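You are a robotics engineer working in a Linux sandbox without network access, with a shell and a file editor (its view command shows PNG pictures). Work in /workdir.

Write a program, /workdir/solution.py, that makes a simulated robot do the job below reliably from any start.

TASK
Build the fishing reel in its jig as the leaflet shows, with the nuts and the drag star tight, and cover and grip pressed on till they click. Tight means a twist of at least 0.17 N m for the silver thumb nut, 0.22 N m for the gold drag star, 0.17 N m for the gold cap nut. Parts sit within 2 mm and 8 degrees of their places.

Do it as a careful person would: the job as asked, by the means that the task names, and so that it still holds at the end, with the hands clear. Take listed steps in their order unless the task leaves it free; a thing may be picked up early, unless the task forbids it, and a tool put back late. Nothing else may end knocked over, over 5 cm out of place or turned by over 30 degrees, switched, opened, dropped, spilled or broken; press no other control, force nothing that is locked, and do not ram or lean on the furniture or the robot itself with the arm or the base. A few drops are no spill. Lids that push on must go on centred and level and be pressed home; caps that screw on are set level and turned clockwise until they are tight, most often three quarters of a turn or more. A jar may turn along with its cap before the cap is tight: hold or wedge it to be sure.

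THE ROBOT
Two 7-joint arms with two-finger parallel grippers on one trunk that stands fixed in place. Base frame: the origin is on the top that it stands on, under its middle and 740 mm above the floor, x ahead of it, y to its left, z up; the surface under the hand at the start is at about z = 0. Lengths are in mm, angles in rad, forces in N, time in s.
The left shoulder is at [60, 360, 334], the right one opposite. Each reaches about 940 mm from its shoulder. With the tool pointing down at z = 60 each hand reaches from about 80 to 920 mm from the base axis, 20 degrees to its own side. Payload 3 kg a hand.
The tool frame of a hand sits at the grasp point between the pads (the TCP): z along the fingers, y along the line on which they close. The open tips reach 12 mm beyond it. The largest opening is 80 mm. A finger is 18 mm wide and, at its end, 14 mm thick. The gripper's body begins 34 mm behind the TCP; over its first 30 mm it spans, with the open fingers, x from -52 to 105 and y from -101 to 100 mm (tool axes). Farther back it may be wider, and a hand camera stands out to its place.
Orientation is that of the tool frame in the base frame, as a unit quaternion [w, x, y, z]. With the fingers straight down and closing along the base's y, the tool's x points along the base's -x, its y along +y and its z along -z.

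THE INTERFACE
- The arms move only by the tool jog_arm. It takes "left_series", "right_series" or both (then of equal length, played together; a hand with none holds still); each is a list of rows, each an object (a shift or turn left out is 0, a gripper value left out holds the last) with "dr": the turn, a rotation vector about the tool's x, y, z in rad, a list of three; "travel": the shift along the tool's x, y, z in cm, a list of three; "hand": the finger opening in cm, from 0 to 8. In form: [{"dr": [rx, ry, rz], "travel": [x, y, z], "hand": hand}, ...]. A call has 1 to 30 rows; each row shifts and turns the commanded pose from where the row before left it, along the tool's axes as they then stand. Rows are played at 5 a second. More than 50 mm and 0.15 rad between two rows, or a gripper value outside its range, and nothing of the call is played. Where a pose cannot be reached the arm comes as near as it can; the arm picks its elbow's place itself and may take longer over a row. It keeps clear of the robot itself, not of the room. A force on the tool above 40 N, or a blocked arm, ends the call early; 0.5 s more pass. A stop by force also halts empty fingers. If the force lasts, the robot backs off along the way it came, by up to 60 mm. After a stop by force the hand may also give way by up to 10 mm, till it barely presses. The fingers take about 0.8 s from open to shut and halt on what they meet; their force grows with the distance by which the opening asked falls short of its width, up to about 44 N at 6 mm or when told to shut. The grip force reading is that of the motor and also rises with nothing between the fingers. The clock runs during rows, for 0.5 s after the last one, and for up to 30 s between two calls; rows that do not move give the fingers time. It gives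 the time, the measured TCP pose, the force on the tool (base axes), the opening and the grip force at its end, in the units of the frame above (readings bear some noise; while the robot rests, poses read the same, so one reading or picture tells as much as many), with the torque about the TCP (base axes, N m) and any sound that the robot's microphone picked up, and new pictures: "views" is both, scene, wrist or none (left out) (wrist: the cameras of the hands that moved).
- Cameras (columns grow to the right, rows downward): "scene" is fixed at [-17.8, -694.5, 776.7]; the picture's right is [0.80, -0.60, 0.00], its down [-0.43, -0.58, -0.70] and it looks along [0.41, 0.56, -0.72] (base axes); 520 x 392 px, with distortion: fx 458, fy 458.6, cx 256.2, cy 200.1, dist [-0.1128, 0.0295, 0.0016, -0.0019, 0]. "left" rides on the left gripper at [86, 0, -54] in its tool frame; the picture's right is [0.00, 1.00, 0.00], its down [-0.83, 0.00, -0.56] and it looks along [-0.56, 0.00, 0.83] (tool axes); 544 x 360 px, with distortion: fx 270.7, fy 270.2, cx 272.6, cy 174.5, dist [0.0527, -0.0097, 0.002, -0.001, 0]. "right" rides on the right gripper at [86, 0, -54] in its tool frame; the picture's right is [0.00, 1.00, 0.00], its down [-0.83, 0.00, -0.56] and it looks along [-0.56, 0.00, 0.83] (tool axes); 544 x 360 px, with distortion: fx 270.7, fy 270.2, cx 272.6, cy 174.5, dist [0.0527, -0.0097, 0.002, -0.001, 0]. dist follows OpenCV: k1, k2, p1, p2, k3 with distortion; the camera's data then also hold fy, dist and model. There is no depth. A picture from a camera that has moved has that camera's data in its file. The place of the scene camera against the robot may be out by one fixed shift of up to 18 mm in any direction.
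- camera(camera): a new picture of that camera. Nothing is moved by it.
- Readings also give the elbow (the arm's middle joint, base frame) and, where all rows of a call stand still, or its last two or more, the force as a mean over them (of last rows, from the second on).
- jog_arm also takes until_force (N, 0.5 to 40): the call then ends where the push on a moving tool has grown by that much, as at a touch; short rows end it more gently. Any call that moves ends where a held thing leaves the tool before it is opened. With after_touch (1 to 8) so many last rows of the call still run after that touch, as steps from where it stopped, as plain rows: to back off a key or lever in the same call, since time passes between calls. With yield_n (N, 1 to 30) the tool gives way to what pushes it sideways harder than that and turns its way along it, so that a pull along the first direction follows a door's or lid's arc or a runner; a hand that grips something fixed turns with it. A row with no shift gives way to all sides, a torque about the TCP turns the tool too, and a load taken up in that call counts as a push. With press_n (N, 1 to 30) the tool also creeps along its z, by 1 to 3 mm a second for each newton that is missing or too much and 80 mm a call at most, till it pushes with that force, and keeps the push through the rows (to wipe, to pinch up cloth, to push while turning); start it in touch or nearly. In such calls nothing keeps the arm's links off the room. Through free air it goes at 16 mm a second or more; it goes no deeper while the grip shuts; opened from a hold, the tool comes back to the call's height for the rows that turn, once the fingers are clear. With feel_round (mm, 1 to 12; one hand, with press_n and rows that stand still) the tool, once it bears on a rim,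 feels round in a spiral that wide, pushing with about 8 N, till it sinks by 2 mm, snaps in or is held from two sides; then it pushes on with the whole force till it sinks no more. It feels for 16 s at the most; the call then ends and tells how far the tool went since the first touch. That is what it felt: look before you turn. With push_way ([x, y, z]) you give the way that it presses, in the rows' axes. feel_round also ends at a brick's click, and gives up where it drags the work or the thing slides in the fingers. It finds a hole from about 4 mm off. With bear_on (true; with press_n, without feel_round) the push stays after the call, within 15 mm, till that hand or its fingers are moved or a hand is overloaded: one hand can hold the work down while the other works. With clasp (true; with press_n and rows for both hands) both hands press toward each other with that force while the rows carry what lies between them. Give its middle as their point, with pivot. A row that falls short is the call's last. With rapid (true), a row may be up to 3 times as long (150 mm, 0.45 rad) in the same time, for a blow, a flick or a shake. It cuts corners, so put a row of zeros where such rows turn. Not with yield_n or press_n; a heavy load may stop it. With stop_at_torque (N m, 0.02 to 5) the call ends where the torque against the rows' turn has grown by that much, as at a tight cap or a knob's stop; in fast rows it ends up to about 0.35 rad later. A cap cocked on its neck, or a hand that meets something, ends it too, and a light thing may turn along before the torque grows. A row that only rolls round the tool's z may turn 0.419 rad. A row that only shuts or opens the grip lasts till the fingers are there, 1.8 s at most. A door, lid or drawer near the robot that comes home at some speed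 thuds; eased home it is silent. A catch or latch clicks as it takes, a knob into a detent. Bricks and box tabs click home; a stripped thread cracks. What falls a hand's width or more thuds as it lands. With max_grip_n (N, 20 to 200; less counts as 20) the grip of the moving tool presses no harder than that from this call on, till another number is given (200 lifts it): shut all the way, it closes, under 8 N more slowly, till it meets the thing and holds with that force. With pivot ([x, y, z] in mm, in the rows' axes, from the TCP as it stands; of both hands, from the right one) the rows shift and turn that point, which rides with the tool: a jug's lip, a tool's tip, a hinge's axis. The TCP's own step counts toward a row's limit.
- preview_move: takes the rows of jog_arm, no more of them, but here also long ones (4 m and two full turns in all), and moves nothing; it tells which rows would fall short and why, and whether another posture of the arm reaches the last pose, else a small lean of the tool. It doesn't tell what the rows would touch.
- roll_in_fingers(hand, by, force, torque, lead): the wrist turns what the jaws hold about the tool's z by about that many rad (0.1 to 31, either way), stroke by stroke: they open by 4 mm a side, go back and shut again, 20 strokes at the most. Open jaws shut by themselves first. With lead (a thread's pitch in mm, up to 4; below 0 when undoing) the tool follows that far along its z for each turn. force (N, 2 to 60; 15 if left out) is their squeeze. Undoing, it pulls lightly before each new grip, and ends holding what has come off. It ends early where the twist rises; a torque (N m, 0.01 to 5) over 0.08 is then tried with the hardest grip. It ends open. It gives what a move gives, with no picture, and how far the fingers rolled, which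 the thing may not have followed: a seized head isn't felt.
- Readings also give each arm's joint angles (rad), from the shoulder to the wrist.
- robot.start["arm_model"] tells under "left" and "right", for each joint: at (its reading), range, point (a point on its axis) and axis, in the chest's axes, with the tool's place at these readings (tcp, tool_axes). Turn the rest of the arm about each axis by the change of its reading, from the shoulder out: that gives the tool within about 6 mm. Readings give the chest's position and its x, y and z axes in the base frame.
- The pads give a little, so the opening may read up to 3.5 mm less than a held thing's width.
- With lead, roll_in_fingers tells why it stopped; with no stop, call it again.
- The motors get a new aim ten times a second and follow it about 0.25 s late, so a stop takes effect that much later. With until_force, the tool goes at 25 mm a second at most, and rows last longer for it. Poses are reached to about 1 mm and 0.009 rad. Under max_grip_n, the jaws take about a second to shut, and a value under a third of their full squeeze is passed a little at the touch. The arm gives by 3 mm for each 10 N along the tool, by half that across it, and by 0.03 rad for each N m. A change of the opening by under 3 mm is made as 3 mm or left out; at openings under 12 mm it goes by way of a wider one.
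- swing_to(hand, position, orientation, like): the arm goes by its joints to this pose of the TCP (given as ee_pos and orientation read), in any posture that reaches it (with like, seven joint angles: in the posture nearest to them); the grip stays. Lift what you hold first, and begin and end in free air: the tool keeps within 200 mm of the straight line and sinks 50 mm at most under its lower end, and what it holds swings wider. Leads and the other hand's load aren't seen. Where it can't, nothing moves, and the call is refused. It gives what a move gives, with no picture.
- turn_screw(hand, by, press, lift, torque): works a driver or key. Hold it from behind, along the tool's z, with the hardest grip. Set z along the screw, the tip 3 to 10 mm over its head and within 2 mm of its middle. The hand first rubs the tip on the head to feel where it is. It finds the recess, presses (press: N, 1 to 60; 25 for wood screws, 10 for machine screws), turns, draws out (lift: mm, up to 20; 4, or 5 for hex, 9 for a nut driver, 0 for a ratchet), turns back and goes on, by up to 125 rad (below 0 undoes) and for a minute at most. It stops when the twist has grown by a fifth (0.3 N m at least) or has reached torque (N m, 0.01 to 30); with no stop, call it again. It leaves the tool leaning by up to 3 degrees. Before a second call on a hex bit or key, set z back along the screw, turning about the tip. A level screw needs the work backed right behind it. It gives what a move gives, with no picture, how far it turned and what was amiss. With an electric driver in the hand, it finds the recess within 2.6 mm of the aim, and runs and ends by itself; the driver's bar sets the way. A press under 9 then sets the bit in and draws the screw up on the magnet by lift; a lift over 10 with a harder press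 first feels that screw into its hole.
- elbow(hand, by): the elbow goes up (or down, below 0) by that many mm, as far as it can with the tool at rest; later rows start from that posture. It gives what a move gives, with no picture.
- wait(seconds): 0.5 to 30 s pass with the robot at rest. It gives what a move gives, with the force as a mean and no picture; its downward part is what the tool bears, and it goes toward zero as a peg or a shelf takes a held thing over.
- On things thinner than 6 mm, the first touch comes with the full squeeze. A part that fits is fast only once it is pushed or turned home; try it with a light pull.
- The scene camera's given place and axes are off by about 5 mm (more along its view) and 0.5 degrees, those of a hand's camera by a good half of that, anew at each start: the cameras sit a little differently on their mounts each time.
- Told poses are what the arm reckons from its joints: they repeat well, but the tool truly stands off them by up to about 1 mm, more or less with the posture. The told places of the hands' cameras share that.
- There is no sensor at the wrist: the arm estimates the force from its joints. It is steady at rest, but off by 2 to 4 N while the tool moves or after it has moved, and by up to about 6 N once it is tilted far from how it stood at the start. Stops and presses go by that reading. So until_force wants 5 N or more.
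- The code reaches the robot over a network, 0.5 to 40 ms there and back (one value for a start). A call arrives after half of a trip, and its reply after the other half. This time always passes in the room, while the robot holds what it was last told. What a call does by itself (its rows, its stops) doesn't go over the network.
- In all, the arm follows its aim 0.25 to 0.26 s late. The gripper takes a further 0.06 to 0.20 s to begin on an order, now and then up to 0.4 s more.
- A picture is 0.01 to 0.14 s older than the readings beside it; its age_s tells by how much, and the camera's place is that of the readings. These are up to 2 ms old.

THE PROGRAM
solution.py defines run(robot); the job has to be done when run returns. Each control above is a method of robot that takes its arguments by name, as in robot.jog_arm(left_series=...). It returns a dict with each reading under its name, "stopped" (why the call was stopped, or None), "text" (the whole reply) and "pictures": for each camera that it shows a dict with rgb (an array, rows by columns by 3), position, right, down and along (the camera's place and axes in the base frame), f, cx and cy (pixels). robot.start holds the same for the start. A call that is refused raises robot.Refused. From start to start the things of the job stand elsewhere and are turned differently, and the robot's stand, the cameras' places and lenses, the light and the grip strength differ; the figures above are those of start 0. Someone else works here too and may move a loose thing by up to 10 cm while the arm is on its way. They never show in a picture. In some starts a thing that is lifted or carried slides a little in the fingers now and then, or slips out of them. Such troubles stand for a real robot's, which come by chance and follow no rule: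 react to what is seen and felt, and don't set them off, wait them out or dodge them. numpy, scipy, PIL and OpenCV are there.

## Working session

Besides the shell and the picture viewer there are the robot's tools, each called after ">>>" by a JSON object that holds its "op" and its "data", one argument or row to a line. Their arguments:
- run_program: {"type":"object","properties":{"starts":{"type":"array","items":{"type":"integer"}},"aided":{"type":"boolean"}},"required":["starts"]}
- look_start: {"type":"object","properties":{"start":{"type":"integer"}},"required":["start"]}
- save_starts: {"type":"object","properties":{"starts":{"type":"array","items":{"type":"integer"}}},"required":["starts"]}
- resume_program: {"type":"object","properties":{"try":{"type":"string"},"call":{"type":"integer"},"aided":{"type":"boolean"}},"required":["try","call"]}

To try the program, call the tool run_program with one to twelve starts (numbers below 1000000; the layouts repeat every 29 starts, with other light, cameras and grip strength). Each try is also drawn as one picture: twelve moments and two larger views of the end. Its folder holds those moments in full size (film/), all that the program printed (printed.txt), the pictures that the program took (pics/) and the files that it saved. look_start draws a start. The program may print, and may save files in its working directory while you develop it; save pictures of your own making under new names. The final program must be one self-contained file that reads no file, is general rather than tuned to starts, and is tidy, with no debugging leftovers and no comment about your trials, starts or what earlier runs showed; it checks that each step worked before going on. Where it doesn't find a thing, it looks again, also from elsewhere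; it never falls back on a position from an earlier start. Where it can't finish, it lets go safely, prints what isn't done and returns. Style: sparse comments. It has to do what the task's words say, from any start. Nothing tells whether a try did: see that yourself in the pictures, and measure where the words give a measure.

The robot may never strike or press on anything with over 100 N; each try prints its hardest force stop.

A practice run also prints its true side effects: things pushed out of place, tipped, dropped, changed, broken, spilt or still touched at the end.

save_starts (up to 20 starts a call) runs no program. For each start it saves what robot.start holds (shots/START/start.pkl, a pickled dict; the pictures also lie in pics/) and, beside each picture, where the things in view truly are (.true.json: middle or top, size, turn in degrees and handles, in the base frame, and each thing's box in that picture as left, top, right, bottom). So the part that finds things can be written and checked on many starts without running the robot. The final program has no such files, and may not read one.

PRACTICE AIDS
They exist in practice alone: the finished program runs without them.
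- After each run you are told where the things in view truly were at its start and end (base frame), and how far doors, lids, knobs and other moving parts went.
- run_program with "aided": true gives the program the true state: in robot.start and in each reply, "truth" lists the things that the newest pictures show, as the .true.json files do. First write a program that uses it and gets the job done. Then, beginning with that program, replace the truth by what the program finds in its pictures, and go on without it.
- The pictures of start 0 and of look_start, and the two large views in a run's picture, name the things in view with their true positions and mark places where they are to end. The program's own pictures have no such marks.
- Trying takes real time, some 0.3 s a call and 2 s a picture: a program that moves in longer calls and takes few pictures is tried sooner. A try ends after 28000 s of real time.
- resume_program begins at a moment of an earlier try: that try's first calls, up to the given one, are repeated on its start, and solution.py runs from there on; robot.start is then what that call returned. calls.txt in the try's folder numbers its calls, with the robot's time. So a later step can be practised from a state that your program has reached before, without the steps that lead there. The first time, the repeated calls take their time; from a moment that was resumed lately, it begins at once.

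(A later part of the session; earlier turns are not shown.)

View /tmp/m.png

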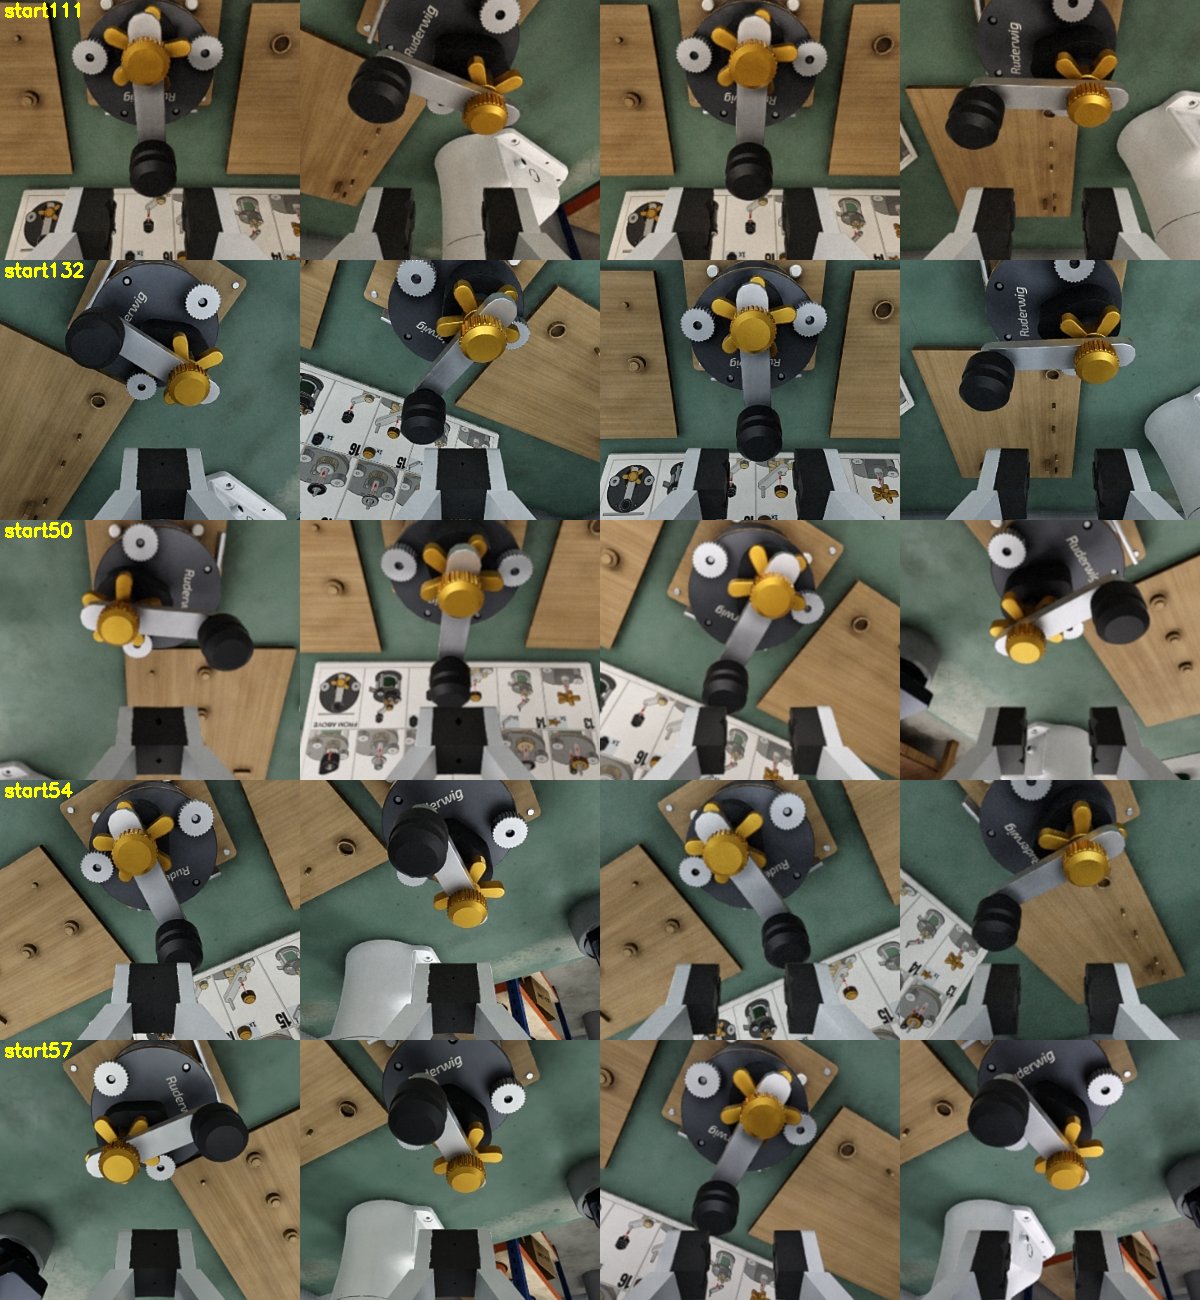

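>>> {"op": "run_program", "data": {
  "starts": [52,56,88,89,98]
}}

```text
start 52: the program ran to its end; ended at 2480 s after 1577 calls; force stops 0; side effects: none; picture: runs/045_start52/film.png
truly, at the start (base frame, mm): brass spool bush middle [316.0, 228.0, 18.0], turned -177.0 degrees; green braid spool middle [196.0, 351.0, 46.0], turned 101.0 degrees; reel foot middle [253.0, 428.0, 38.0], turned -165.0 degrees; frame pillar middle [283.0, 360.0, 42.0], turned -90.0 degrees; frame pillar middle [283.0, 305.0, 42.0], turned -90.0 degrees; reel head plate middle [400.0, 267.0, 48.0], turned -90.0 degrees; steel pinion middle [371.0, 140.0, 6.0], turned -71.0 degrees; brass main gear middle [449.0, 118.0, 5.0], turned -111.0 degrees; black drag washer middle [334.0, -49.0, 19.0], turned -90.0 degrees; steel drag washer middle [334.0, -119.0, 20.0], turned -90.0 degrees; black drag washer middle [334.0, -189.0, 19.0], turned -90.0 degrees; flanged drag sleeve middle [372.0, 50.0, 9.0], turned 143.0 degrees; crank arm middle [395.0, -196.0, 25.0], turned 159.0 degrees; silver thumb nut middle [418.0, 351.0, 17.0], turned 15.0 degrees; black gear cover middle [232.0, -35.0, 23.0], turned -49.0 degrees; gold drag star middle [237.0, -314.0, 16.0], turned -81.0 degrees
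truly, at the end (base frame, mm): green braid spool middle [285.0, 99.0, 70.0], turned -58.0 degrees; reel foot middle [329.0, 101.0, 60.0], turned 93.0 degrees; frame pillar middle [272.0, 57.0, 60.0], turned -3.0 degrees; reel head plate middle [285.0, 99.0, 129.0], turned -87.0 degrees; flanged drag sleeve middle [260.0, 98.0, 128.0], turned 142.0 degrees; crank arm middle [283.0, 99.0, 166.0], turned -86.0 degrees; silver thumb nut middle [272.0, 57.0, 109.0], turned -159.0 degrees; silver thumb nut middle [268.0, 140.0, 109.0], turned -131.0 degrees; black gear cover middle [267.0, 98.0, 114.0], turned -87.0 degrees; gold drag star middle [258.0, 98.0, 143.0], turned 168.0 degrees; gold cap nut middle [260.0, 97.0, 166.0], turned -179.0 degrees; black crank grip middle [321.0, 102.0, 175.0], turned -168.0 degrees
Trying again: the spool does not go in.
Trying again: the foot slipped out.
Trying again: the foot slipped out.
Trying again: the grip slipped out.
The reel is built.

start 56: the program ran to its end; ended at 2016 s after 1352 calls; force stops 0; side effects: none; picture: runs/045_start56/film.png
truly, at the start (base frame, mm): brass spool bush middle [226.0, 163.0, 8.0], turned -60.0 degrees; green braid spool middle [355.0, 385.0, 56.0], turned -137.0 degrees; reel foot middle [143.0, 229.0, 13.0], turned -149.0 degrees; frame pillar middle [283.0, 260.0, 42.0], turned -90.0 degrees; frame pillar middle [283.0, 205.0, 42.0], turned -90.0 degrees; reel head plate middle [404.0, 150.0, 48.0], turned -55.0 degrees; brass main gear middle [386.0, -46.0, 5.0], turned 97.0 degrees; black drag washer middle [350.0, -140.0, 19.0], turned -90.0 degrees; steel drag washer middle [350.0, -210.0, 20.0], turned -90.0 degrees; black drag washer middle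 [350.0, -280.0, 19.0], turned -90.0 degrees; flanged drag sleeve middle [196.0, -239.0, 9.0], turned -4.0 degrees; crank arm middle [341.0, -453.0, 15.0], turned -70.0 degrees; silver thumb nut middle [511.0, 358.0, 7.0], turned -48.0 degrees; silver thumb nut middle [213.0, 418.0, 7.0], turned 161.0 degrees; black gear cover middle [292.0, -349.0, 23.0], turned 69.0 degrees; gold drag star middle [456.0, -301.0, 16.0], turned 98.0 degrees
truly, at the end (base frame, mm): green braid spool middle [285.0, -1.0, 70.0], turned 52.0 degrees; reel foot middle [330.0, 2.0, 60.0], turned -88.0 degrees; frame pillar middle [268.0, 40.0, 60.0], turned -149.0 degrees; frame pillar middle [272.0, -43.0, 60.0], turned 79.0 degrees; reel head plate middle [285.0, -1.0, 129.0], turned -87.0 degrees; flanged drag sleeve middle [260.0, -2.0, 128.0], turned -10.0 degrees; crank arm middle [283.0, 0.0, 166.0], turned -86.0 degrees; silver thumb nut middle [268.0, 40.0, 109.0], turned 20.0 degrees; silver thumb nut middle [272.0, -43.0, 109.0], turned -32.0 degrees; black gear cover middle [267.0, -1.0, 114.0], turned -84.0 degrees; gold drag star middle [258.0, -1.0, 143.0], turned 162.0 degrees; gold cap nut middle [260.0, -2.0, 166.0], turned 15.0 degrees; black crank grip middle [321.0, 2.0, 175.0], turned -163.0 degrees
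The reel is built.

start 88: the program ran to its end; ended at 2229 s after 1444 calls; force stops 0; side effects: none; picture: runs/045_start88/film.png
truly, at the start (base frame, mm): brass spool bush middle [346.0, 356.0, 18.0], turned -62.0 degrees; green braid spool middle [406.0, 472.0, 46.0], turned 4.0 degrees; reel foot middle [188.0, 532.0, 13.0], turned 9.0 degrees; frame pillar middle [197.0, 313.0, 42.0], turned -103.0 degrees; frame pillar middle [185.0, 260.0, 42.0], turned -103.0 degrees; reel head plate middle [288.0, 231.0, 48.0], turned 122.0 degrees; steel pinion middle [456.0, -59.0, 6.0], turned 94.0 degrees; brass main gear middle [457.0, -116.0, 15.0], turned -71.0 degrees; black drag washer middle [350.0, -140.0, 19.0], turned -90.0 degrees; steel drag washer middle [350.0, -210.0, 20.0], turned -90.0 degrees; black drag washer middle [350.0, -280.0, 19.0], turned -90.0 degrees; flanged drag sleeve middle [266.0, -451.0, 9.0], turned -165.0 degrees; crank arm middle [416.0, -345.0, 27.0], turned 80.0 degrees; silver thumb nut middle [385.0, 55.0, 7.0], turned 179.0 degrees; silver thumb nut middle [501.0, 328.0, 7.0], turned -144.0 degrees; black gear cover middle [249.0, -367.0, 23.0], turned -95.0 degrees
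truly, at the end (base frame, mm): green braid spool middle [285.0, -1.0, 70.0], turned 66.0 degrees; reel foot middle [329.0, 2.0, 60.0], turned 93.0 degrees; frame pillar middle [268.0, 40.0, 60.0], turned 25.0 degrees; frame pillar middle [272.0, -43.0, 60.0], turned 48.0 degrees; reel head plate middle [285.0, -1.0, 129.0], turned -87.0 degrees; flanged drag sleeve middle [259.0, -2.0, 128.0], turned -97.0 degrees; crank arm middle [283.0, -1.0, 166.0], turned -87.0 degrees; silver thumb nut middle [268.0, 40.0, 109.0], turned -70.0 degrees; silver thumb nut middle [272.0, -43.0, 109.0], turned 100.0 degrees; black gear cover middle [267.0, -1.0, 114.0], turned -84.0 degrees; gold drag star middle [262.0, -3.0, 143.0], turned -27.0 degrees; gold cap nut middle [260.0, -2.0, 166.0], turned -97.0 degrees; black crank grip middle [321.0, 2.0, 175.0], turned -2.0 degrees
Trying again: the foot cannot be taken hold of.
Trying again: the foot seems to have been moved.
Trying again: something is in the way at the pillar.
The reel is built.

start 89: the program ran to its end; ended at 2714 s after 1303 calls; force stops 0; side effects: none; picture: runs/045_start89/film.png
truly, at the start (base frame, mm): brass spool bush middle [233.0, 311.0, 8.0], turned -142.0 degrees; green braid spool middle [503.0, 306.0, 46.0], turned -27.0 degrees; reel foot middle [352.0, 301.0, 23.0], turned 59.0 degrees; frame pillar middle [290.0, 242.0, 42.0], turned -89.0 degrees; frame pillar middle [291.0, 187.0, 42.0], turned -89.0 degrees; reel head plate middle [409.0, 152.0, 48.0], turned -89.0 degrees; brass main gear middle [510.0, -441.0, 5.0], turned 46.0 degrees; black drag washer middle [350.0, -140.0, 19.0], turned -90.0 degrees; steel drag washer middle [350.0, -210.0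, 20.0], turned -90.0 degrees; black drag washer middle [350.0, -280.0, 19.0], turned -90.0 degrees; flanged drag sleeve middle [185.0, -312.0, 9.0], turned 101.0 degrees; crank arm middle [433.0, -104.0, 25.0], turned -133.0 degrees; silver thumb nut middle [220.0, 126.0, 7.0], turned -68.0 degrees; silver thumb nut middle [332.0, 407.0, 17.0], turned 109.0 degrees; black gear cover middle [426.0, -5.0, 13.0], turned -144.0 degrees; gold drag star middle [291.0, -419.0, 16.0], turned -59.0 degrees
truly, at the end (base frame, mm): green braid spool middle [285.0, 0.0, 70.0], turned 154.0 degrees; reel foot middle [329.0, 0.0, 60.0], turned 89.0 degrees; frame pillar middle [269.0, -40.0, 60.0], turned -66.0 degrees; reel head plate middle [285.0, 1.0, 129.0], turned -91.0 degrees; crank arm middle [447.0, -79.0, 7.0], turned 58.0 degrees; silver thumb nut middle [271.0, 42.0, 109.0], turned -115.0 degrees; silver thumb nut middle [269.0, -40.0, 109.0], turned -83.0 degrees; black gear cover middle [267.0, 1.0, 114.0], turned -91.0 degrees; gold drag star middle [258.0, 0.0, 143.0], turned -163.0 degrees; gold cap nut middle [321.0, -91.0, 7.0], turned 37.0 degrees; black crank grip middle [360.0, -335.0, 26.0], turned -121.0 degrees
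Trying again: the crank slipped out.
Trying again: the crank cannot be taken hold of.
Trying again: the crank cannot be taken hold of.
Trying again: the crank cannot be taken hold of.
Trying again: the crank cannot be taken hold of.
Trying again: the crank cannot be taken hold of.
Trying again: the crank cannot be taken hold of.
Trying again: the crank cannot be taken hold of.
Trying again: the crank cannot be taken hold of.
Trying again: the crank cannot be taken hold of.
Trying again: the crank cannot be taken hold of.
Trying again: the crank cannot be taken hold of.
Trying again: the crank cannot be taken hold of.
Trying again: the crank cannot be taken hold of.
Trying again: the crank cannot be taken hold of.
Trying again: the crank cannot be taken hold of.
Trying again: the crank cannot be taken hold of.
Trying again: the crank cannot be taken hold of.
Trying again: the crank cannot be taken hold of.
Trying again: the crank cannot be taken hold of.
Trying again: the crank cannot be taken hold of.
Trying again: the crank cannot be taken hold of.
Trying again: the crank cannot be taken hold of.
Trying again: the crank cannot be taken hold of.
Stopped: the crank cannot be taken hold of. Not done: crank, cap, grip.

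start 98: the program ran to its end; ended at 3091 s after 1521 calls; force stops 0; side effects: none; picture: runs/045_start98/film.png
truly, at the start (base frame, mm): brass spool bush middle [217.0, 12.0, 8.0], turned 140.0 degrees; green braid spool middle [378.0, 522.0, 56.0], turned 87.0 degrees; frame pillar middle [283.0, 360.0, 42.0], turned -90.0 degrees; frame pillar middle [283.0, 305.0, 42.0], turned -90.0 degrees; reel head plate middle [500.0, 493.0, 43.0], turned -174.0 degrees; steel pinion middle [287.0, -239.0, 16.0], turned 39.0 degrees; brass main gear middle [214.0, -277.0, 5.0], turned 102.0 degrees; black drag washer middle [350.0, -40.0, 19.0], turned -90.0 degrees; steel drag washer middle [350.0, -110.0, 20.0], turned -90.0 degrees; black drag washer middle [350.0, -180.0, 19.0], turned -90.0 degrees; flanged drag sleeve middle [207.0, -159.0, 9.0], turned 19.0 degrees; crank arm middle [410.0, -116.0, 25.0], turned 136.0 degrees; silver thumb nut middle [466.0, 95.0, 7.0], turned -10.0 degrees; silver thumb nut middle [194.0, 380.0, 7.0], turned -112.0 degrees; black gear cover middle [425.0, -7.0, 23.0], turned -96.0 degrees; gold drag star middle [509.0, -199.0, 6.0], turned 136.0 degrees
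truly, at the end (base frame, mm): green braid spool middle [285.0, 101.0, 70.0], turned 121.0 degrees; reel foot middle [329.0, 99.0, 60.0], turned 87.0 degrees; frame pillar middle [268.0, 60.0, 60.0], turned -22.0 degrees; reel head plate middle [284.0, 101.0, 129.0], turned -93.0 degrees; flanged drag sleeve middle [260.0, 102.0, 128.0], turned -17.0 degrees; crank arm middle [285.0, 100.0, 163.0], turned -94.0 degrees; silver thumb nut middle [272.0, 143.0, 109.0], turned 104.0 degrees; silver thumb nut middle [268.0, 61.0, 109.0], turned -46.0 degrees; black gear cover middle [267.0, 102.0, 114.0], turned -93.0 degrees; gold drag star middle [261.0, 103.0, 143.0], turned 23.0 degrees; black crank grip middle [296.0, -164.0, 26.0], turned 84.0 degrees
Trying again: the pinion seems to have been moved.
Trying again: the right arm was stopped: stopped (right hand): the held thing left the tool; the commanded pose is now the measured one.
Trying again: the right arm has no free way.
Trying again: the cap cannot be taken hold of.
Trying again: the cap cannot be taken hold of.
Trying again: the cap cannot be taken hold of.
Trying again: the cap cannot be taken hold of.
Trying again: the cap cannot be taken hold of.
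Trying again: the cap cannot be taken hold of.
Trying again: the cap cannot be taken hold of.
Trying again: the right arm has no free way.
Trying again: the right arm has no free way.
Trying again: the cap cannot be taken hold of.
Trying again: the cap cannot be taken hold of.
Trying again: the cap cannot be taken hold of.
Trying again: the right arm has no free way.
Trying again: the left arm has no free way.
Trying again: the cap cannot be taken hold of.
Trying again: the left arm has no free way.
Trying again: the cap cannot be taken hold of.
Trying again: the cap cannot be taken hold of.
Trying again: the cap cannot be taken hold of.
Trying again: the cap cannot be taken hold of.
Trying again: the left arm has no free way.
Trying again: the cap cannot be taken hold of.
Stopped: the cap cannot be taken hold of. Not done: cap, grip.
```

```bash
cd /workdir; cat /tmp/rp.py; cat dev/work.py dev/grasp.py
```

```text
# rebuild the room from the pictures of an unaided run
src=open('/tmp/t61.py').read().split("if __name__")[0]; exec(src)
camT=pose(CAMERA,np.c_[Y,np.cross(CAMERA_AXIS,Y),CAMERA_AXIS])
class Rec:
    def __init__(s,run):
        s.run=run; F=sorted([f for f in glob.glob(f'/workdir/runs/{run}/pics/*.png') if not os.path.basename(f).startswith('000')],key=lambda f:int(os.path.basename(f).split('_')[0]))
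        s.L=[l.split() for l in open(f'/workdir/runs/{run}/calls.txt')]; s.C=[int(l[0]) for l in s.L if l[3]=='camera']; s.P=dict(zip(s.C,F))
        s.M={h:np.eye(4) for h in('left','right')}; s.W={h:white_of(s.pic(f'/workdir/runs/{run}/pics/000_{h}.png')) for h in s.M}
        st=first('037_start58'); s.bench=bench_of(object(),st); room=s.room=s.bench.room; room.parts=[]; s.bench.missing=LARGE+SMALL; f=f'/tmp/rp_{run}.pkl'
        if not os.path.exists(f):
            ov=[s.view(n) for n in s.C[:4]]
            room.jig=find_fixture("jig", range(150, 480, 12), range(-250, 350, 12), (0, 30, 60), ov)
            for k in (4,9): print(calibrate(room.jig,[s.view(n) for n in s.C[k:k+5]]))
            s.bench.find_fixtures(ov)
            pickle.dump((room.jig.pose,s.M,[b.pose for b in room.boards],room.leaflet.pose,room.mat),open(f,'wb'))
        room.jig.pose,MM,B,room.leaflet.pose,room.mat=pickle.load(open(f,'rb'))
        for b,p in zip(room.boards,B): b.pose=p
        for h in MM: s.M[h][:]=MM[h]
        room.built=[Thing('tail plate',room.jig.pose)]
    def pic(s,f):
        j=json.load(open(f[:-3]+'json')); j['rgb']=cv2.imread(f)[...,::-1].copy(); return j
    def view(s,n,gap=80):
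        f=s.P[n]; h='left' if 'left' in f else 'right'; p=s.pic(f); v=View(p,h,None,gap,s.M[h],s.W[h]); v.tool=v.told@inv(camT); v.s=p; v.n=n; v.rec=dict(notes=[])
        clouds=[apply(v.tool,c) for c in finger_clouds(gap)]; arm=s.bench.arms[h=='right']
        for a,q,count in ((arm,arm.chain.solve(v.tool[None],swivel=0.)[0],13),(arm.other,arm.other.home,19)):
            _,balls,radii=link_balls(a.chain,q); clouds+=[ball+radius*OUTLOOKS[::5] for ball,radius in zip(balls[0,1:count],radii[1:])]
        for c in clouds: v.cover(v.bare,c,3)
        return v
def draw(v,things,sc=1,col=(255,0,255)):
    im=cv2.resize(v.rgb,None,fx=sc,fy=sc,interpolation=cv2.INTER_CUBIC)
    for t in things:
        i=t.shape.seen_edges(apply(inv(t.pose),v.eye))[0]; P=apply(t.pose,t.shape.point[i]); P=P[apply(inv(v.frame),P)[:,2]>5]
        for x,y in np.round((v.project(P)+.5)*sc-.5).astype(int):
            if 0<=x<im.shape[1] and 0<=y<im.shape[0]: im[y,x]=col
    return im
def crop(v,things,at,r=70,sc=3):
    x,y=np.clip(v.project(np.array(at,float)),r,v.size-r).astype(int); im=np.ascontiguousarray(draw(v,things,sc)[(y-r)*sc:(y+r)*sc,(x-r)*sc:(x+r)*sc]); cv2.putText(im,str(v.n),(4,16),0,.6,(255,255,0),1); return im
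def mosaic(ims,c=4):
    ims=list(ims); ims+=[0*ims[0]]*(-len(ims)%c); cv2.imwrite('/tmp/m.png',np.vstack([np.hstack(ims[i:i+c]) for i in range(0,len(ims),c)])[...,::-1])
class Fitting:
    """One step of the leaflet, and how far it has got."""

    def __init__(self, step, bench):
        self.step, self.kind, self.bench, self.room = step, step.kind, bench, bench.room
        self.planner = Planner(bench.arms, self.room)
        self.host = self.room.fitted(step.host)
        self.depth = step.entry - step.seat
        self.part = self.plan = self.twin = self.left_at = None
        self.fast, self.regrasps, self.regrips, self.patience = False, 0, 0, 24
        self.doubts, self.room.voids = [], []
        for arm in bench.arms:
            arm.shunned, arm.clicks, arm.daring = [], 0, 0

    @property
    def seat(self):
        at = apply(self.host.pose, np.array([*self.step.at, self.step.entry - self.host.pose[2, 3]]))
        return pose([*at[:2], self.step.seat]) @ spin(yaw_of(self.host.pose))

    def complete(self):
        trouble = None
        while self.patience > 0:
            self.patience -= 1
            try:
                if trouble:
                    self.recover()
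                trouble = None
                if self.advance():
                    return
            except Trouble as cause:
                log("TROUBLE", cause)  #D
                print(f"Trying again: {cause}.")
                trouble = cause
                for arm in self.bench.arms:
                    arm.daring = min(arm.daring + 7 * isinstance(cause, Cramped), 14)
        self.recover()
        raise trouble or Trouble(f"the {self.kind} does not go into its place")

    def advance(self):
        """Do what is due next; whether the step is then done."""
        if self.left_at is not None:
            return self.verify()
        self.fetch()
        return False

    def recover(self):
        """Get the hands empty and clear."""
        for arm in self.bench.arms:
            arm.call("wait", seconds=1.0)
            part, slipped = arm.load, arm.lost_load
            if slipped or (arm.shut and not part):
                arm.let_go(0)
            arm.withdraw()
            if slipped and self.left_at is None:
                self.bench.missing.append(part.kind)
                self.bench.look_round(arm.tool[:3, 3])
            elif arm.load:
                self.left_at = None
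                self.set_down(arm)

    def fetch(self):
        """Bring the part to its place, or else to one where it can be taken better."""
        loose = [part for part in self.room.parts if part.kind == self.kind]
        if not loose:
            self.patience -= 3
            if self.step.seat >= DECK:
                self.bench.search_deck(self.kind, self.seat)
            return self.bench.search(self.kind)
        part = self.part = self.part if self.part in loose else loose[0]
        views = self.bench.inspect(part)
        if not views:
            self.bench.look_round(part.middle)
            return self.room.voids.append(part.middle)
        for view in views: note(view, "inspect", [part])  #D
        t0 = time.process_time()  #D
        plan, direct = self.choose(part)
        if not plan or not direct and self.regrasps and part.pose[2, :3] @ usual_down(self.kind) < -0.99:
            for other in self.hindrances(part):
                seen = self.bench.inspect(other)
                shift = seen and self.rest_plan(other)
                log("hindrance", other.kind, other.middle, bool(shift))  #D
                if shift:
                    part, plan, views = other, shift, seen
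                    break
        if not plan:
            raise Cramped(f"the {self.kind} cannot be taken hold of")
        log("plan", part.kind, part.middle, np.degrees(tilt_of(part.pose)), off_truth(part), direct, plan.cost, plan.arm.hand, "drop", plan.drop, "hold", plan.hold[:3, 3], "lean", np.degrees(np.arcsin(plan.hold[2, 0])), "cpu", time.process_time() - t0)  #D
        self.pick(part, plan, views)
        if direct:
            self.plan, self.twin = plan, inv(self.seat) @ plan.goal
            self.mount()
        else:
            self.set_down(plan.arm)

    def choose(self, part):
        """A plan, and whether it ends on the reel. What must go on level is taken there only from a level rest."""
        screw = self.step.finish == "screw"
        if tilt_of(part.pose) < 0.05 or self.regrasps > 2 or not (screw or self.kind == "head plate"):
            goals = self.seat @ twins(self.kind, 36 if screw else None)
            roll = (2 if self.kind in SPINS else 1.2) * STROKE * screw
            plan = self.planner.plan(part, goals, self.step.lean, self.step.drop, self.depth + 20, roll, 9 + 3 * self.regrasps)
            if plan:
                return plan, True
        return self.rest_plan(part), False

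    def rest_plan(self, part):
        for down in downs_of(part):
            goals, prices = self.planner.rest_goals(part, down)
            plan = len(goals) and self.planner.plan(part, goals, drop=3, prices=prices)
            if plan:
                return plan

    def hindrances(self, part):
        """The loose parts that lie where the hand would go if the bench were clear, the worst first."""
        others, self.room.parts = [p for p in self.room.parts if p is not part], [part]
        plan, direct = self.choose(part)
        self.room.parts += others
        if not plan:
            return []
        tools = np.array([plan.pick, shifted(plan.goal @ plan.hold, Z * plan.drop)][:1 + direct])
        room = {other: self.room.hand_room(tools, plan.gap, other.points)[0].min() for other in others}
        return sorted([other for other in others if room[other] < 4], key=room.get)

    def pick(self, part, plan, earlier):
        arm, part.pose = plan.arm, plan.pick @ inv(plan.hold)
        arm.grip(plan.gap)
        with arm.relying_on(plan.pick_joints):
            views = self.bench.stereo(arm, shifted(plan.pick, Z * HOVER), plan.pick_joints, part.middle, [part])
        before, (fit, shown) = self.bench.shown(part, earlier)[0], self.bench.shown(part, views[-1:])
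        doubted = sum(np.linalg.norm(part.middle - place) < 5 for place in self.doubts)
        log("  there?", before, fit, shown, vanished(part, views[-1:]), doubted)  #D
        if shown > 0.3 and doubted < int(fit < 0.5 * before) + vanished(part, views[-1:]):
            note(views[-1], "moved", [part])  #D
            self.doubts.append(part.middle)
            raise Trouble(f"the {part.kind} seems to have been moved")
        self.bench.review(views, part)
        self.bench.shown(part, earlier + views)
        before = part.middle  #D
        settle(part, earlier + views, self.room, [0.8] * len(earlier) + [0.08] * len(views))
        log("  pick shift", part.middle - before, "tilt", np.degrees(tilt_of(part.pose)), off_truth(part), "q", quality(part, views), [sharpness(part.shape, part.pose, [v]) for v in earlier + views])  #D
        for view in views: note(view, "pick", [part])  #D
        with arm.relying_on(plan.pick_joints):
            arm.take(part, plan.hold, plan.width)
        arm.move(shifted(arm.aim, Z * HOVER), step=12)
        arm.withdraw()

    def set_down(self, arm):
        part, (goal, q) = arm.load, self.planner.put_down(arm)
        arm.hover_over(goal @ inv(arm.load_pose), q, 25)
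        arm.has_slid(arm.look())
        tool, height = goal @ inv(arm.load_pose), arm.aim[2, 3]
        arm.move(pose([*tool[:2, 3], height], tool[:3, :3]), shifted(tool, Z * 10), until_force=12)
        under_tips = self.room.hand_room(tool[None], arm.gap, self.room.points())[1][0]
        arm.jog(shifted(tool, -Z * min(2, under_tips - 0.5)), step=2, until_force=6)
        log("  set down", goal[:3, 3], arm.tool[2, 3] - tool[2, 3])  #D
        part.pose, self.regrasps = goal, self.regrasps + 1
        self.room.parts.append(part)
        arm.let_go(height)

    def find_host(self, host, views, stiffness=0.7):
        """Fit the reel to these pictures: it has some play in its jig, and turns a little when a thread is tightened."""
        room, arm = self.room, self.plan.arm
        group = [host] if host.kind == "crank" else room.built
        body = [thing for thing in group if thing is host or thing is not self.part and thing.kind not in ("star", "crank")]
        before = host.pose  #D
        for view in views:
            held = [Thing(self.kind, view.tool @ arm.load_pose)] if arm.load else []
            view.screen(held + [thing for thing in room.built if thing.middle[2] > host.pose[2, 3] and thing not in body])
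        shape, place = Assembly(body, host.pose), host.pose
        spread, reaches = (1, 1, 0.5, 0.001, 0.001, 0.03), (3, 2, 1.5, 1.5)
        if host.kind == "tail plate":
            jig = refine(room.jig.shape, room.jig.pose, views, (1, 1, 0.5, 0.001, 0.001, 0.003), reaches, 0.08)
            place, room.jig.pose = jig @ inv(room.jig.pose) @ place, jig
        fits = [refine(shape, place @ spin(deg(angle)), views, spread, reaches, 0.08) for angle in (0, -3, 3, -6, 6)]
        marks = [sharpness(shape, fit, views) - stiffness * abs(yaw_of(fit @ inv(place))) for fit in fits]
        if max(marks) < 0.14:
            self.patience -= 6
            raise Trouble("the reel does not stand in its jig as it should")
        change = refine(shape, fits[np.argmax(marks)], views, spread, reaches[2:], 0.08) @ inv(host.pose)
        for thing in group:
            thing.pose = change @ thing.pose
        log("  host", host.kind, host.pose[:3, 3] - before[:3, 3], np.degrees(rotvec(host.pose[:3, :3] @ before[:3, :3].T)), marks, "yaw", np.degrees(yaw_of(host.pose)), off_truth(host))  #D
        for view in views: note(view, "host", body)  #D

    def mount(self):
        arm, clear = self.plan.arm, self.depth + self.step.clear
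        hover, q = arm.lowest_hover(self.seat @ self.twin @ inv(arm.load_pose), self.plan.place_joints, clear + 17)
        views = self.bench.stereo(arm, hover, q, self.seat[:3, 3] + Z * self.depth, [self.host, self.room.jig])
        self.left_at, self.fast = clear, False
        arm.has_slid(views[-1])
        self.find_host(self.host, views)
        for _ in range(3):
            tool = self.seat @ self.twin @ inv(arm.load_pose)
            over = pose([*tool[:2, 3], max(arm.aim[2, 3], tool[2, 3] + clear)], tool[:3, :3])
            arm.move(over, shifted(tool, Z * clear), step=5, until_force=10)
            if not arm.has_slid(arm.look()):
                break
        self.insert()

    def insert(self):
        """Lower the held part onto its seat, feeling for the way in where it bears on a rim, and make it fast."""
        arm, finish, part = self.plan.arm, self.step.finish, self.part
        tool, clear = self.seat @ self.twin @ inv(arm.load_pose), self.depth + self.step.clear
        release = 0 if finish else max(self.plan.drop, 3)
        inside = tool[2, 3] + max(self.depth - 1.5, release + 1.5)
        for _ in range(4):
            arm.lower(tool[2, 3] + release)
            if arm.tool[2, 3] + (finish == "screw" and arm.pushed_back()) < inside or not arm.feel(tool[:2, 3]):
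                break
        log("  inserted", arm.tool[:3, 3] - tool[:3, 3], "drop", self.plan.drop, "inside", inside - tool[2, 3])  #D
        if arm.tool[2, 3] > inside + 2.5 * (finish == "screw"):
            raise Trouble(f"the {self.kind} does not go in")
        *aside, self.left_at = (arm.tool - tool)[:3, 3]
        arm.load, part.pose, self.fast = None, shifted(self.seat @ self.twin, np.array([*aside, 0])), False
        self.room.built.append(part)
        self.fast = arm.screw(part, self.plan.hold, self.plan.width) if finish == "screw" else not finish
        arm.let_go(tool[2, 3] + clear + 17)
        if finish == "click":
            arm.press(self.seat[:3, 3] + Z * part.shape.high[2], 24 * (self.kind == "cover"))
            self.fast = arm.clicks > 0

    def locate(self, views):
        """Where close pictures show the part on its seat or over it, and whether it is over it."""
        part, arm = self.part, self.plan.arm
        self.room.remove(part)
< truncated lines 266-361 >
...ugh its play on the shaft, which takes the grip off its place: ease it back."""
        way, spring = 0, deg(2)
        for _ in range(6):
            try:
                askew = self.crank_angle()
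                if abs(askew) < deg(1):
                    return
                way, spring = 0, np.clip(spring - way * askew, 0, deg(6))
                self.turn_crank(-askew - np.sign(askew) * spring)
                way = -np.sign(askew)
            except Trouble:
                self.recover()
        raise Trouble("the crank does not come into line")


class Clearing(Fitting):
    """Before the first step: moves away any part that the growing reel would box in."""

    def boxed_in(self, part):
        room, due = self.room, max(k for k, step in enumerate(STEPS) if step.kind == part.kind)
        if not due or np.linalg.norm((part.middle - room.jig.middle)[:2]) > 200:
            return False
        parts, built = room.parts, room.built
        room.parts = [part]
        room.built = built + [Thing(step.kind, room.jig.pose @ pose([*step.at, step.seat])) for step in STEPS[:due]]
        plan = self.rest_plan(part)
        room.parts, room.built = parts, built
        return not plan

    def complete(self):
        self.boxed = [part for part in self.room.parts if self.boxed_in(part)] * 5
        log("boxed", [(part.kind, part.middle) for part in self.boxed])  #D
        super().complete()

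    def advance(self):
        self.boxed = [part for part in self.boxed if part in self.room.parts]
        if not self.boxed:
            return True
        part = self.boxed.pop()
        views = self.bench.inspect(part)
        plan = views and self.rest_plan(part)
        if not plan:
            raise Cramped(f"the {part.kind} cannot be taken hold of")
        self.pick(part, plan, views)
        self.set_down(plan.arm)
        self.boxed = [other for other in self.boxed if other is not part]
        return False


def make_bench(robot):
    room, readings = Room(), dict(robot.start)
    left, right = (Hand(robot, readings, hand, room) for hand in ("left", "right"))
    left.other, right.other = right, left
    return Bench([left, right], room)


def retire(arm):
    """Let go of anything that is still held, as low as possible, and take the hand away."""
    with suppress(Trouble):
        if arm.load:
            arm.lower(15)
    with suppress(Trouble):
        if arm.load or arm.shut:
            arm.let_go(0)
        arm.withdraw()
        arm.park()


def run(robot):
    bench, todo = make_bench(robot), list(STEPS)
    try:
        bench.learn()
        Clearing(todo[0], bench).complete()
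        while todo:
            fitting = Fitting(todo[0], bench)
            fitting.complete()
            todo.pop(0)
        fitting.square_crank()
        print("The reel is built.")
    except Exception as trouble:
        print(f"Stopped: {trouble}. Not done: {', '.join(step.kind for step in todo) or 'lining up the crank'}.")
    for arm in bench.arms:
        retire(arm)
# How far the hand moves with a sideways push on a thread, in mm for each newton.
GIVE = np.array([0.1, 0.1, 0])


class Hand(Arm):
    """An arm, and what it does with its fingers."""

    def close_on(self, kind, width, force=GENTLE):
        self.grip(0, force)
        if not -3.5 < self.gap - width < 2:
            raise Trouble(f"the {kind} is not held as it should be")

    def come_to_grip(self, kind, tool, width, force=GENTLE):
        self.move(shifted(tool, Z * 30), shifted(tool, Z * 12), until_force=12)
        self.jog(tool, step=3, until_force=8)
        if self.tool[2, 3] - tool[2, 3] > 2.5:
            raise Trouble(f"something is in the way at the {kind}")
        self.close_on(kind, width, force)

    def take(self, part, hold, width):
        """Come down on the part, grip it, and see how it sits between the pads."""
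        tool = part.pose @ hold
        self.come_to_grip(part.kind, tool, width)
        log("  gap", self.gap, width, self.read("finger_force"), (inv(tool) @ self.tool)[:3, 3], self.read("contact_force"))  #D
        self.room.remove(part)
        held = inv(self.tool) @ part.pose
        self.load, self.load_gap, self.load_down = part, self.gap, -tool[2, :3]
        self.load_pose = self.load_seen = shifted(held, Y * (inv(hold)[1, 3] - held[1, 3]))
        view = self.look()
        if part.kind == "head plate":
            view.screen([])
            turned = turned_to_holes(view.tool @ self.load_pose, [view], SHAFT, np.arange(-15, 15.1, 0.5))
            log("  holes", np.degrees(yaw_of(turned @ inv(view.tool @ self.load_pose))))  #D
            self.load_pose = self.load_seen = inv(view.tool) @ turned
        self.load_seen = self.sight_load(view, np.outer([-2, -1, 1, 2], Z), 0)

    def sight_load(self, view, shifts, doubt):
        """Where the picture shows the load: as last seen, or after one of the shifts."""
        shape, spread, reaches = self.load.shape, (0.5, 0.3, 1, 0.003, 0.04, 0.003), (3, 2, 1.5, 1.5)
        view.screen([])
        guesses = view.tool @ shifted(self.load_seen, shifts)
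        guesses = [view.tool @ self.load_seen, *guesses[np.argsort(-total(shape, guesses, [view]))[:3]]]
        fits = [refine(shape, guess, [view], spread, reaches, 0.01, axes=view.tool) for guess in guesses]
        marks = [likeness(self.load.kind, fit, [view]) - doubt * (k > 0) for k, fit in enumerate(fits)]
        DEV["marks"] = marks  #D
        return inv(view.tool) @ fits[np.argmax(marks)]

    def has_slid(self, view):
        """Whether the picture shows the load to have slid between the pads, as by its weight; if so, follow it."""
        shape, ways = self.load.shape, unit(np.array([self.load_down, -view.tool[2, :3]]) * [1, 0, 1])
        seen = self.sight_load(view, np.vstack([np.outer(np.arange(2, 13), way) for way in ways]), 0.1)
        before, now = (apply(view.tool @ place, shape.corners) for place in (self.load_seen, seen))
        shift, pixels = (np.linalg.norm(d, axis=1).mean() for d in (now - before, view.project(now) - view.project(before)))
        log("   held", (now - before).mean(0) @ view.tool[:3, :3], "px", pixels, DEV["marks"], "true", off_truth(Thing(self.load.kind, view.tool @ self.load_pose), view.tool))  #D
        note(view, "held", [Thing(self.load.kind, view.tool @ seen)])  #D
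        if shift < 2 or pixels < 3:
            return False
        log("   SLID")  #D
        self.load_pose, self.load_seen = seen @ inv(self.load_seen) @ self.load_pose, seen
        return True

    def pushed_back(self):
        """How far a picture shows the load to have been pushed up between the pads."""
        seen = self.sight_load(self.look(), np.outer(np.arange(-8, 0), Z), 0.1)
        rise = apply(self.load_seen, self.load.shape.middle)[2] - apply(seen, self.load.shape.middle)[2]
        log("   pushed back", rise, DEV["marks"])  #D
        return rise * (rise > 1.1)

    def let_go(self, height):
        """Open the fingers a little, and rise to the height."""
        self.load = None
        self.grip(max(self.gap + 7, 13))
        self.jog(shifted(self.aim, Z * max(10, height - self.aim[2, 3])), step=12, until_force=15)

    def withdraw(self):
        rises = np.arange(0, 151, 30)
        rise = rises[(np.minimum(self.tool_room(shifted(self.tool, rises[:, None] * Z)), 13) - rises / 100).argmax()]
        if rise:
            self.jog(shifted(self.aim, Z * rise), step=10, until_force=15)

    def lowest_hover(self, tool, q, rise):
        """The lowest free place over the tool pose, and the posture for it."""
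        tools = shifted(tool, (rise + np.arange(0, 130, 8.0))[:, None] * Z)
        joints, slack = self.chain.solve(tools, q, rounds=20)
        ok = (self.free_room(joints, self.other.home) > 12) & (slack > 0.03)
        best = ok.argmax() if ok.any() else max((slack > 0.03).sum() - 1, 0)
        return tools[best], joints[best]

    def hover_over(self, tool, q, rise):
        hover, q = self.lowest_hover(tool, q, rise)
        self.other.park()
        self.travel(q, hover)

    def lower(self, height):
        """Go straight down to the height, or till the load bears on something."""
        for _ in range(12):
            reply = self.jog(shifted(self.aim, Z * (height - self.aim[2, 3])), step=2, until_force=8)  #D-reply
            level = self.tool[2, 3]
            log("   lower", level - height, self.read("contact_force"), bool(reply["stopped"]), heard(reply))  #D
            if level < height + 1:
                break
            self.jog(shifted(self.aim, Z * (level - 2.5 - self.aim[2, 3])), step=1.25)
            if self.tool[2, 3] > level - 1:
                break

    def feel(self, centre):
        """Bear lightly on the rim and circle outward until the load sinks."""
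        level, angles = self.tool[2, 3], np.sqrt(np.arange(20, 1000, 14.0))
        spiral = centre + np.c_[np.cos(angles), np.sin(angles)] * angles[:, None] * 0.1
        for arc in np.array_split(spiral, len(spiral) // 3):
            self.jog(*pose(np.c_[arc, np.full(len(arc), level - 2.2)], self.aim[:3, :3]))
            if self.tool[2, 3] < level - 1.1:
                log("   felt", self.tool[:2, 3] - centre, self.read("contact_force"))  #D
                self.jog(pose([*self.tool[:2, 3], level - 2.2], self.aim[:3, :3]))
                return True
        log("   felt nothing")  #D
        self.jog(pose([*centre, level - 1], self.aim[:3, :3]), step=1)
        return False

    def press(self, top, gap):
        """Push on the point with upright fingertips until it clicks."""
        tool = pose(top + Z * 12, align(self.aim[:3, 2], -Z) @ self.aim[:3, :3])
        self.grip(gap)
        self.hover_over(tool, self.joints, 30)
        self.move(shifted(tool, Z * 12), until_force=10)
        self.jog(tool, step=3, until_force=7)
        pushes = 0
        for _ in range(20):
            reply = self.jog(shifted(self.aim, -Z))
            log("   press", self.tool[:3, 3] - tool[:3, 3], self.read("contact_force"), heard(reply), reply["stopped"])  #D
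            pushes += self.clicks > 0
            if pushes > 2 or reply["stopped"] or self.read("contact_force")[2] > 33:
                break
        self.jog(shifted(self.aim, Z * 45), step=10)

    def leeway(self, part, hold, gap):
        """The angles, clockwise round the part, between which the open hand is free to turn."""
        angles = deg(np.arange(-216, 217, 8))
        q, slack = self.chain.rolled(self.joints, angles)
        free = (slack > 0.45) & (self.link_room(q, self.other.joints) > 2)
        free &= self.room.hand_room(part.pose @ spin(-angles) @ hold, gap, self.room.points([part]))[0] > 3
        spans = ndimage.label(free | (np.abs(angles - STROKE / 2) < STROKE / 2 + 0.01))[0]
        angles = angles[spans == spans[len(angles) // 2]]
        return max(angles[0], angles[-1] - 3 * STROKE), angles[-1]

    def roll(self, part, hold, start, end, pace, **options):
        """Turn round the part from one (angle, height) to another; returns where it ended, and whether by a stop."""
        angles, heights = np.linspace(start, end, int(abs(end[0] - start[0]) / pace) + 2)[1:].T
        arc = shifted(part.pose @ spin(-angles) @ hold, Z * heights[:, None])
        pivot = (inv(hold)[:3, 3] * [1, 1, 0]).tolist()
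        stopped = bool(self.jog(*arc, twist=0.45, pivot=pivot, rapid=pace > 0.15, **options)["stopped"])
        return np.array([end[0] + yaw_of(arc[-1] @ inv(self.tool)), end[1]]), stopped

    def wrench(self, part, hold, start, end):
        """Turn a star in short pushes; it is tight when its arms begin to roll out from between the pads."""
        gap, stages = self.gap, np.linspace(start, end, int((end[0] - start[0]) / 0.145) + 2)
        for last, stage in zip(stages, stages[1:]):
            at = self.roll(part, hold, last, stage, 0.15)[0]
            log("    push", np.degrees(at[0]), self.gap, self.read("finger_force"), self.read("torque")[2])  #D
            if self.gap < gap - 1.1:
                return at, True
        return at, False

    def grip_anew(self, part, hold, start, end, width, force):
        """Open, turn back and grip again. A sideways push while it grips shows where the thread's axis really is."""
        pushes = self.read("contact_force")
        self.grip(1.3 * width)
        pushes -= self.read("contact_force")
        part.pose = shifted(part.pose, pushes * GIVE)
        if self.roll(part, hold, start, end, 0.42)[1] or self.link_room(self.joints, self.other.joints)[0] < -15:
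            raise Trouble(f"the hand cannot turn round the {part.kind}")
        self.aim, idle = shifted(self.aim, (self.tool - self.aim)[:3, 3] / 2), self.read("contact_force")
        self.close_on(part.kind, width, force)
        part.pose = shifted(part.pose, (self.read("contact_force") - idle) * GIVE)
        DEV["side"] = pushes[:2], (self.read("contact_force") - idle)[:2]  #D

    def screw(self, part, hold, width):
        """Run the part down its thread in quick strokes, then tighten it till the pads slip. Returns whether that was felt."""
        (pitch, force), (low, high) = THREADS[part.kind], self.leeway(part, hold, 1.3 * width)
        lead, first, at = pitch / TURN, part.pose, np.array([0, (self.tool - part.pose @ hold)[2, 3]])
        needed, turned, stops = TURN * (6 if at[1] > 4.5 * pitch else at[1] / pitch - 0.7), 0.0, 0
        log("  screw", np.degrees([low, high]), at[1], self.joints)  #D
        while turned < needed + TURN * (3 if stops < 5 else 0.4):
            easy = max(needed - 0.3 * TURN - turned, 0)
            start = np.array([low + ((turned - low + 0.05) % STROKE - 0.1) * (part.kind in SPINS), lead * max(needed - turned, 0)])
            end = start + max(min(high - start[0], easy if easy > 0.1 else STROKE), 0.3) * np.array([1, -lead - 0.2])
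            self.grip_anew(part, hold, at, start, width, GENTLE if easy > 0.1 else force)
            if np.linalg.norm((part.pose - first)[:3, 3]) > 5:
                raise Trouble(f"the {part.kind} does not keep to its axis")
            if easy > 0.1:
                at, stopped = self.roll(part, hold, start, end, 0.42)
            elif part.kind in SPINS:
                at, stopped = self.wrench(part, hold, start, end)
                if stopped:
                    log("   tight at", (turned + at[0] - start[0]) / TURN, peek(self, part.kind, True))  #D
                    return True
            else:
                at, stopped = self.roll(part, hold, start, end, 0.13, **({"stop_at_torque": 0.28} if stops < 3 else {}))
                stops += stopped or stops >= 3
            turned += max(at[0] - start[0], 0.02)
            log("   stroke", np.degrees(start[0]), np.degrees(at[0] - start[0]), stopped, turned / TURN, self.gap, self.read("finger_force"), DEV["side"], (part.pose - first)[:2, 3], self.read("torque")[2], (self.tool - part.pose @ hold)[2, 3], peek(self, part.kind, easy <= 0.1 or turned < 5))  #D
        return stops >= 3
```

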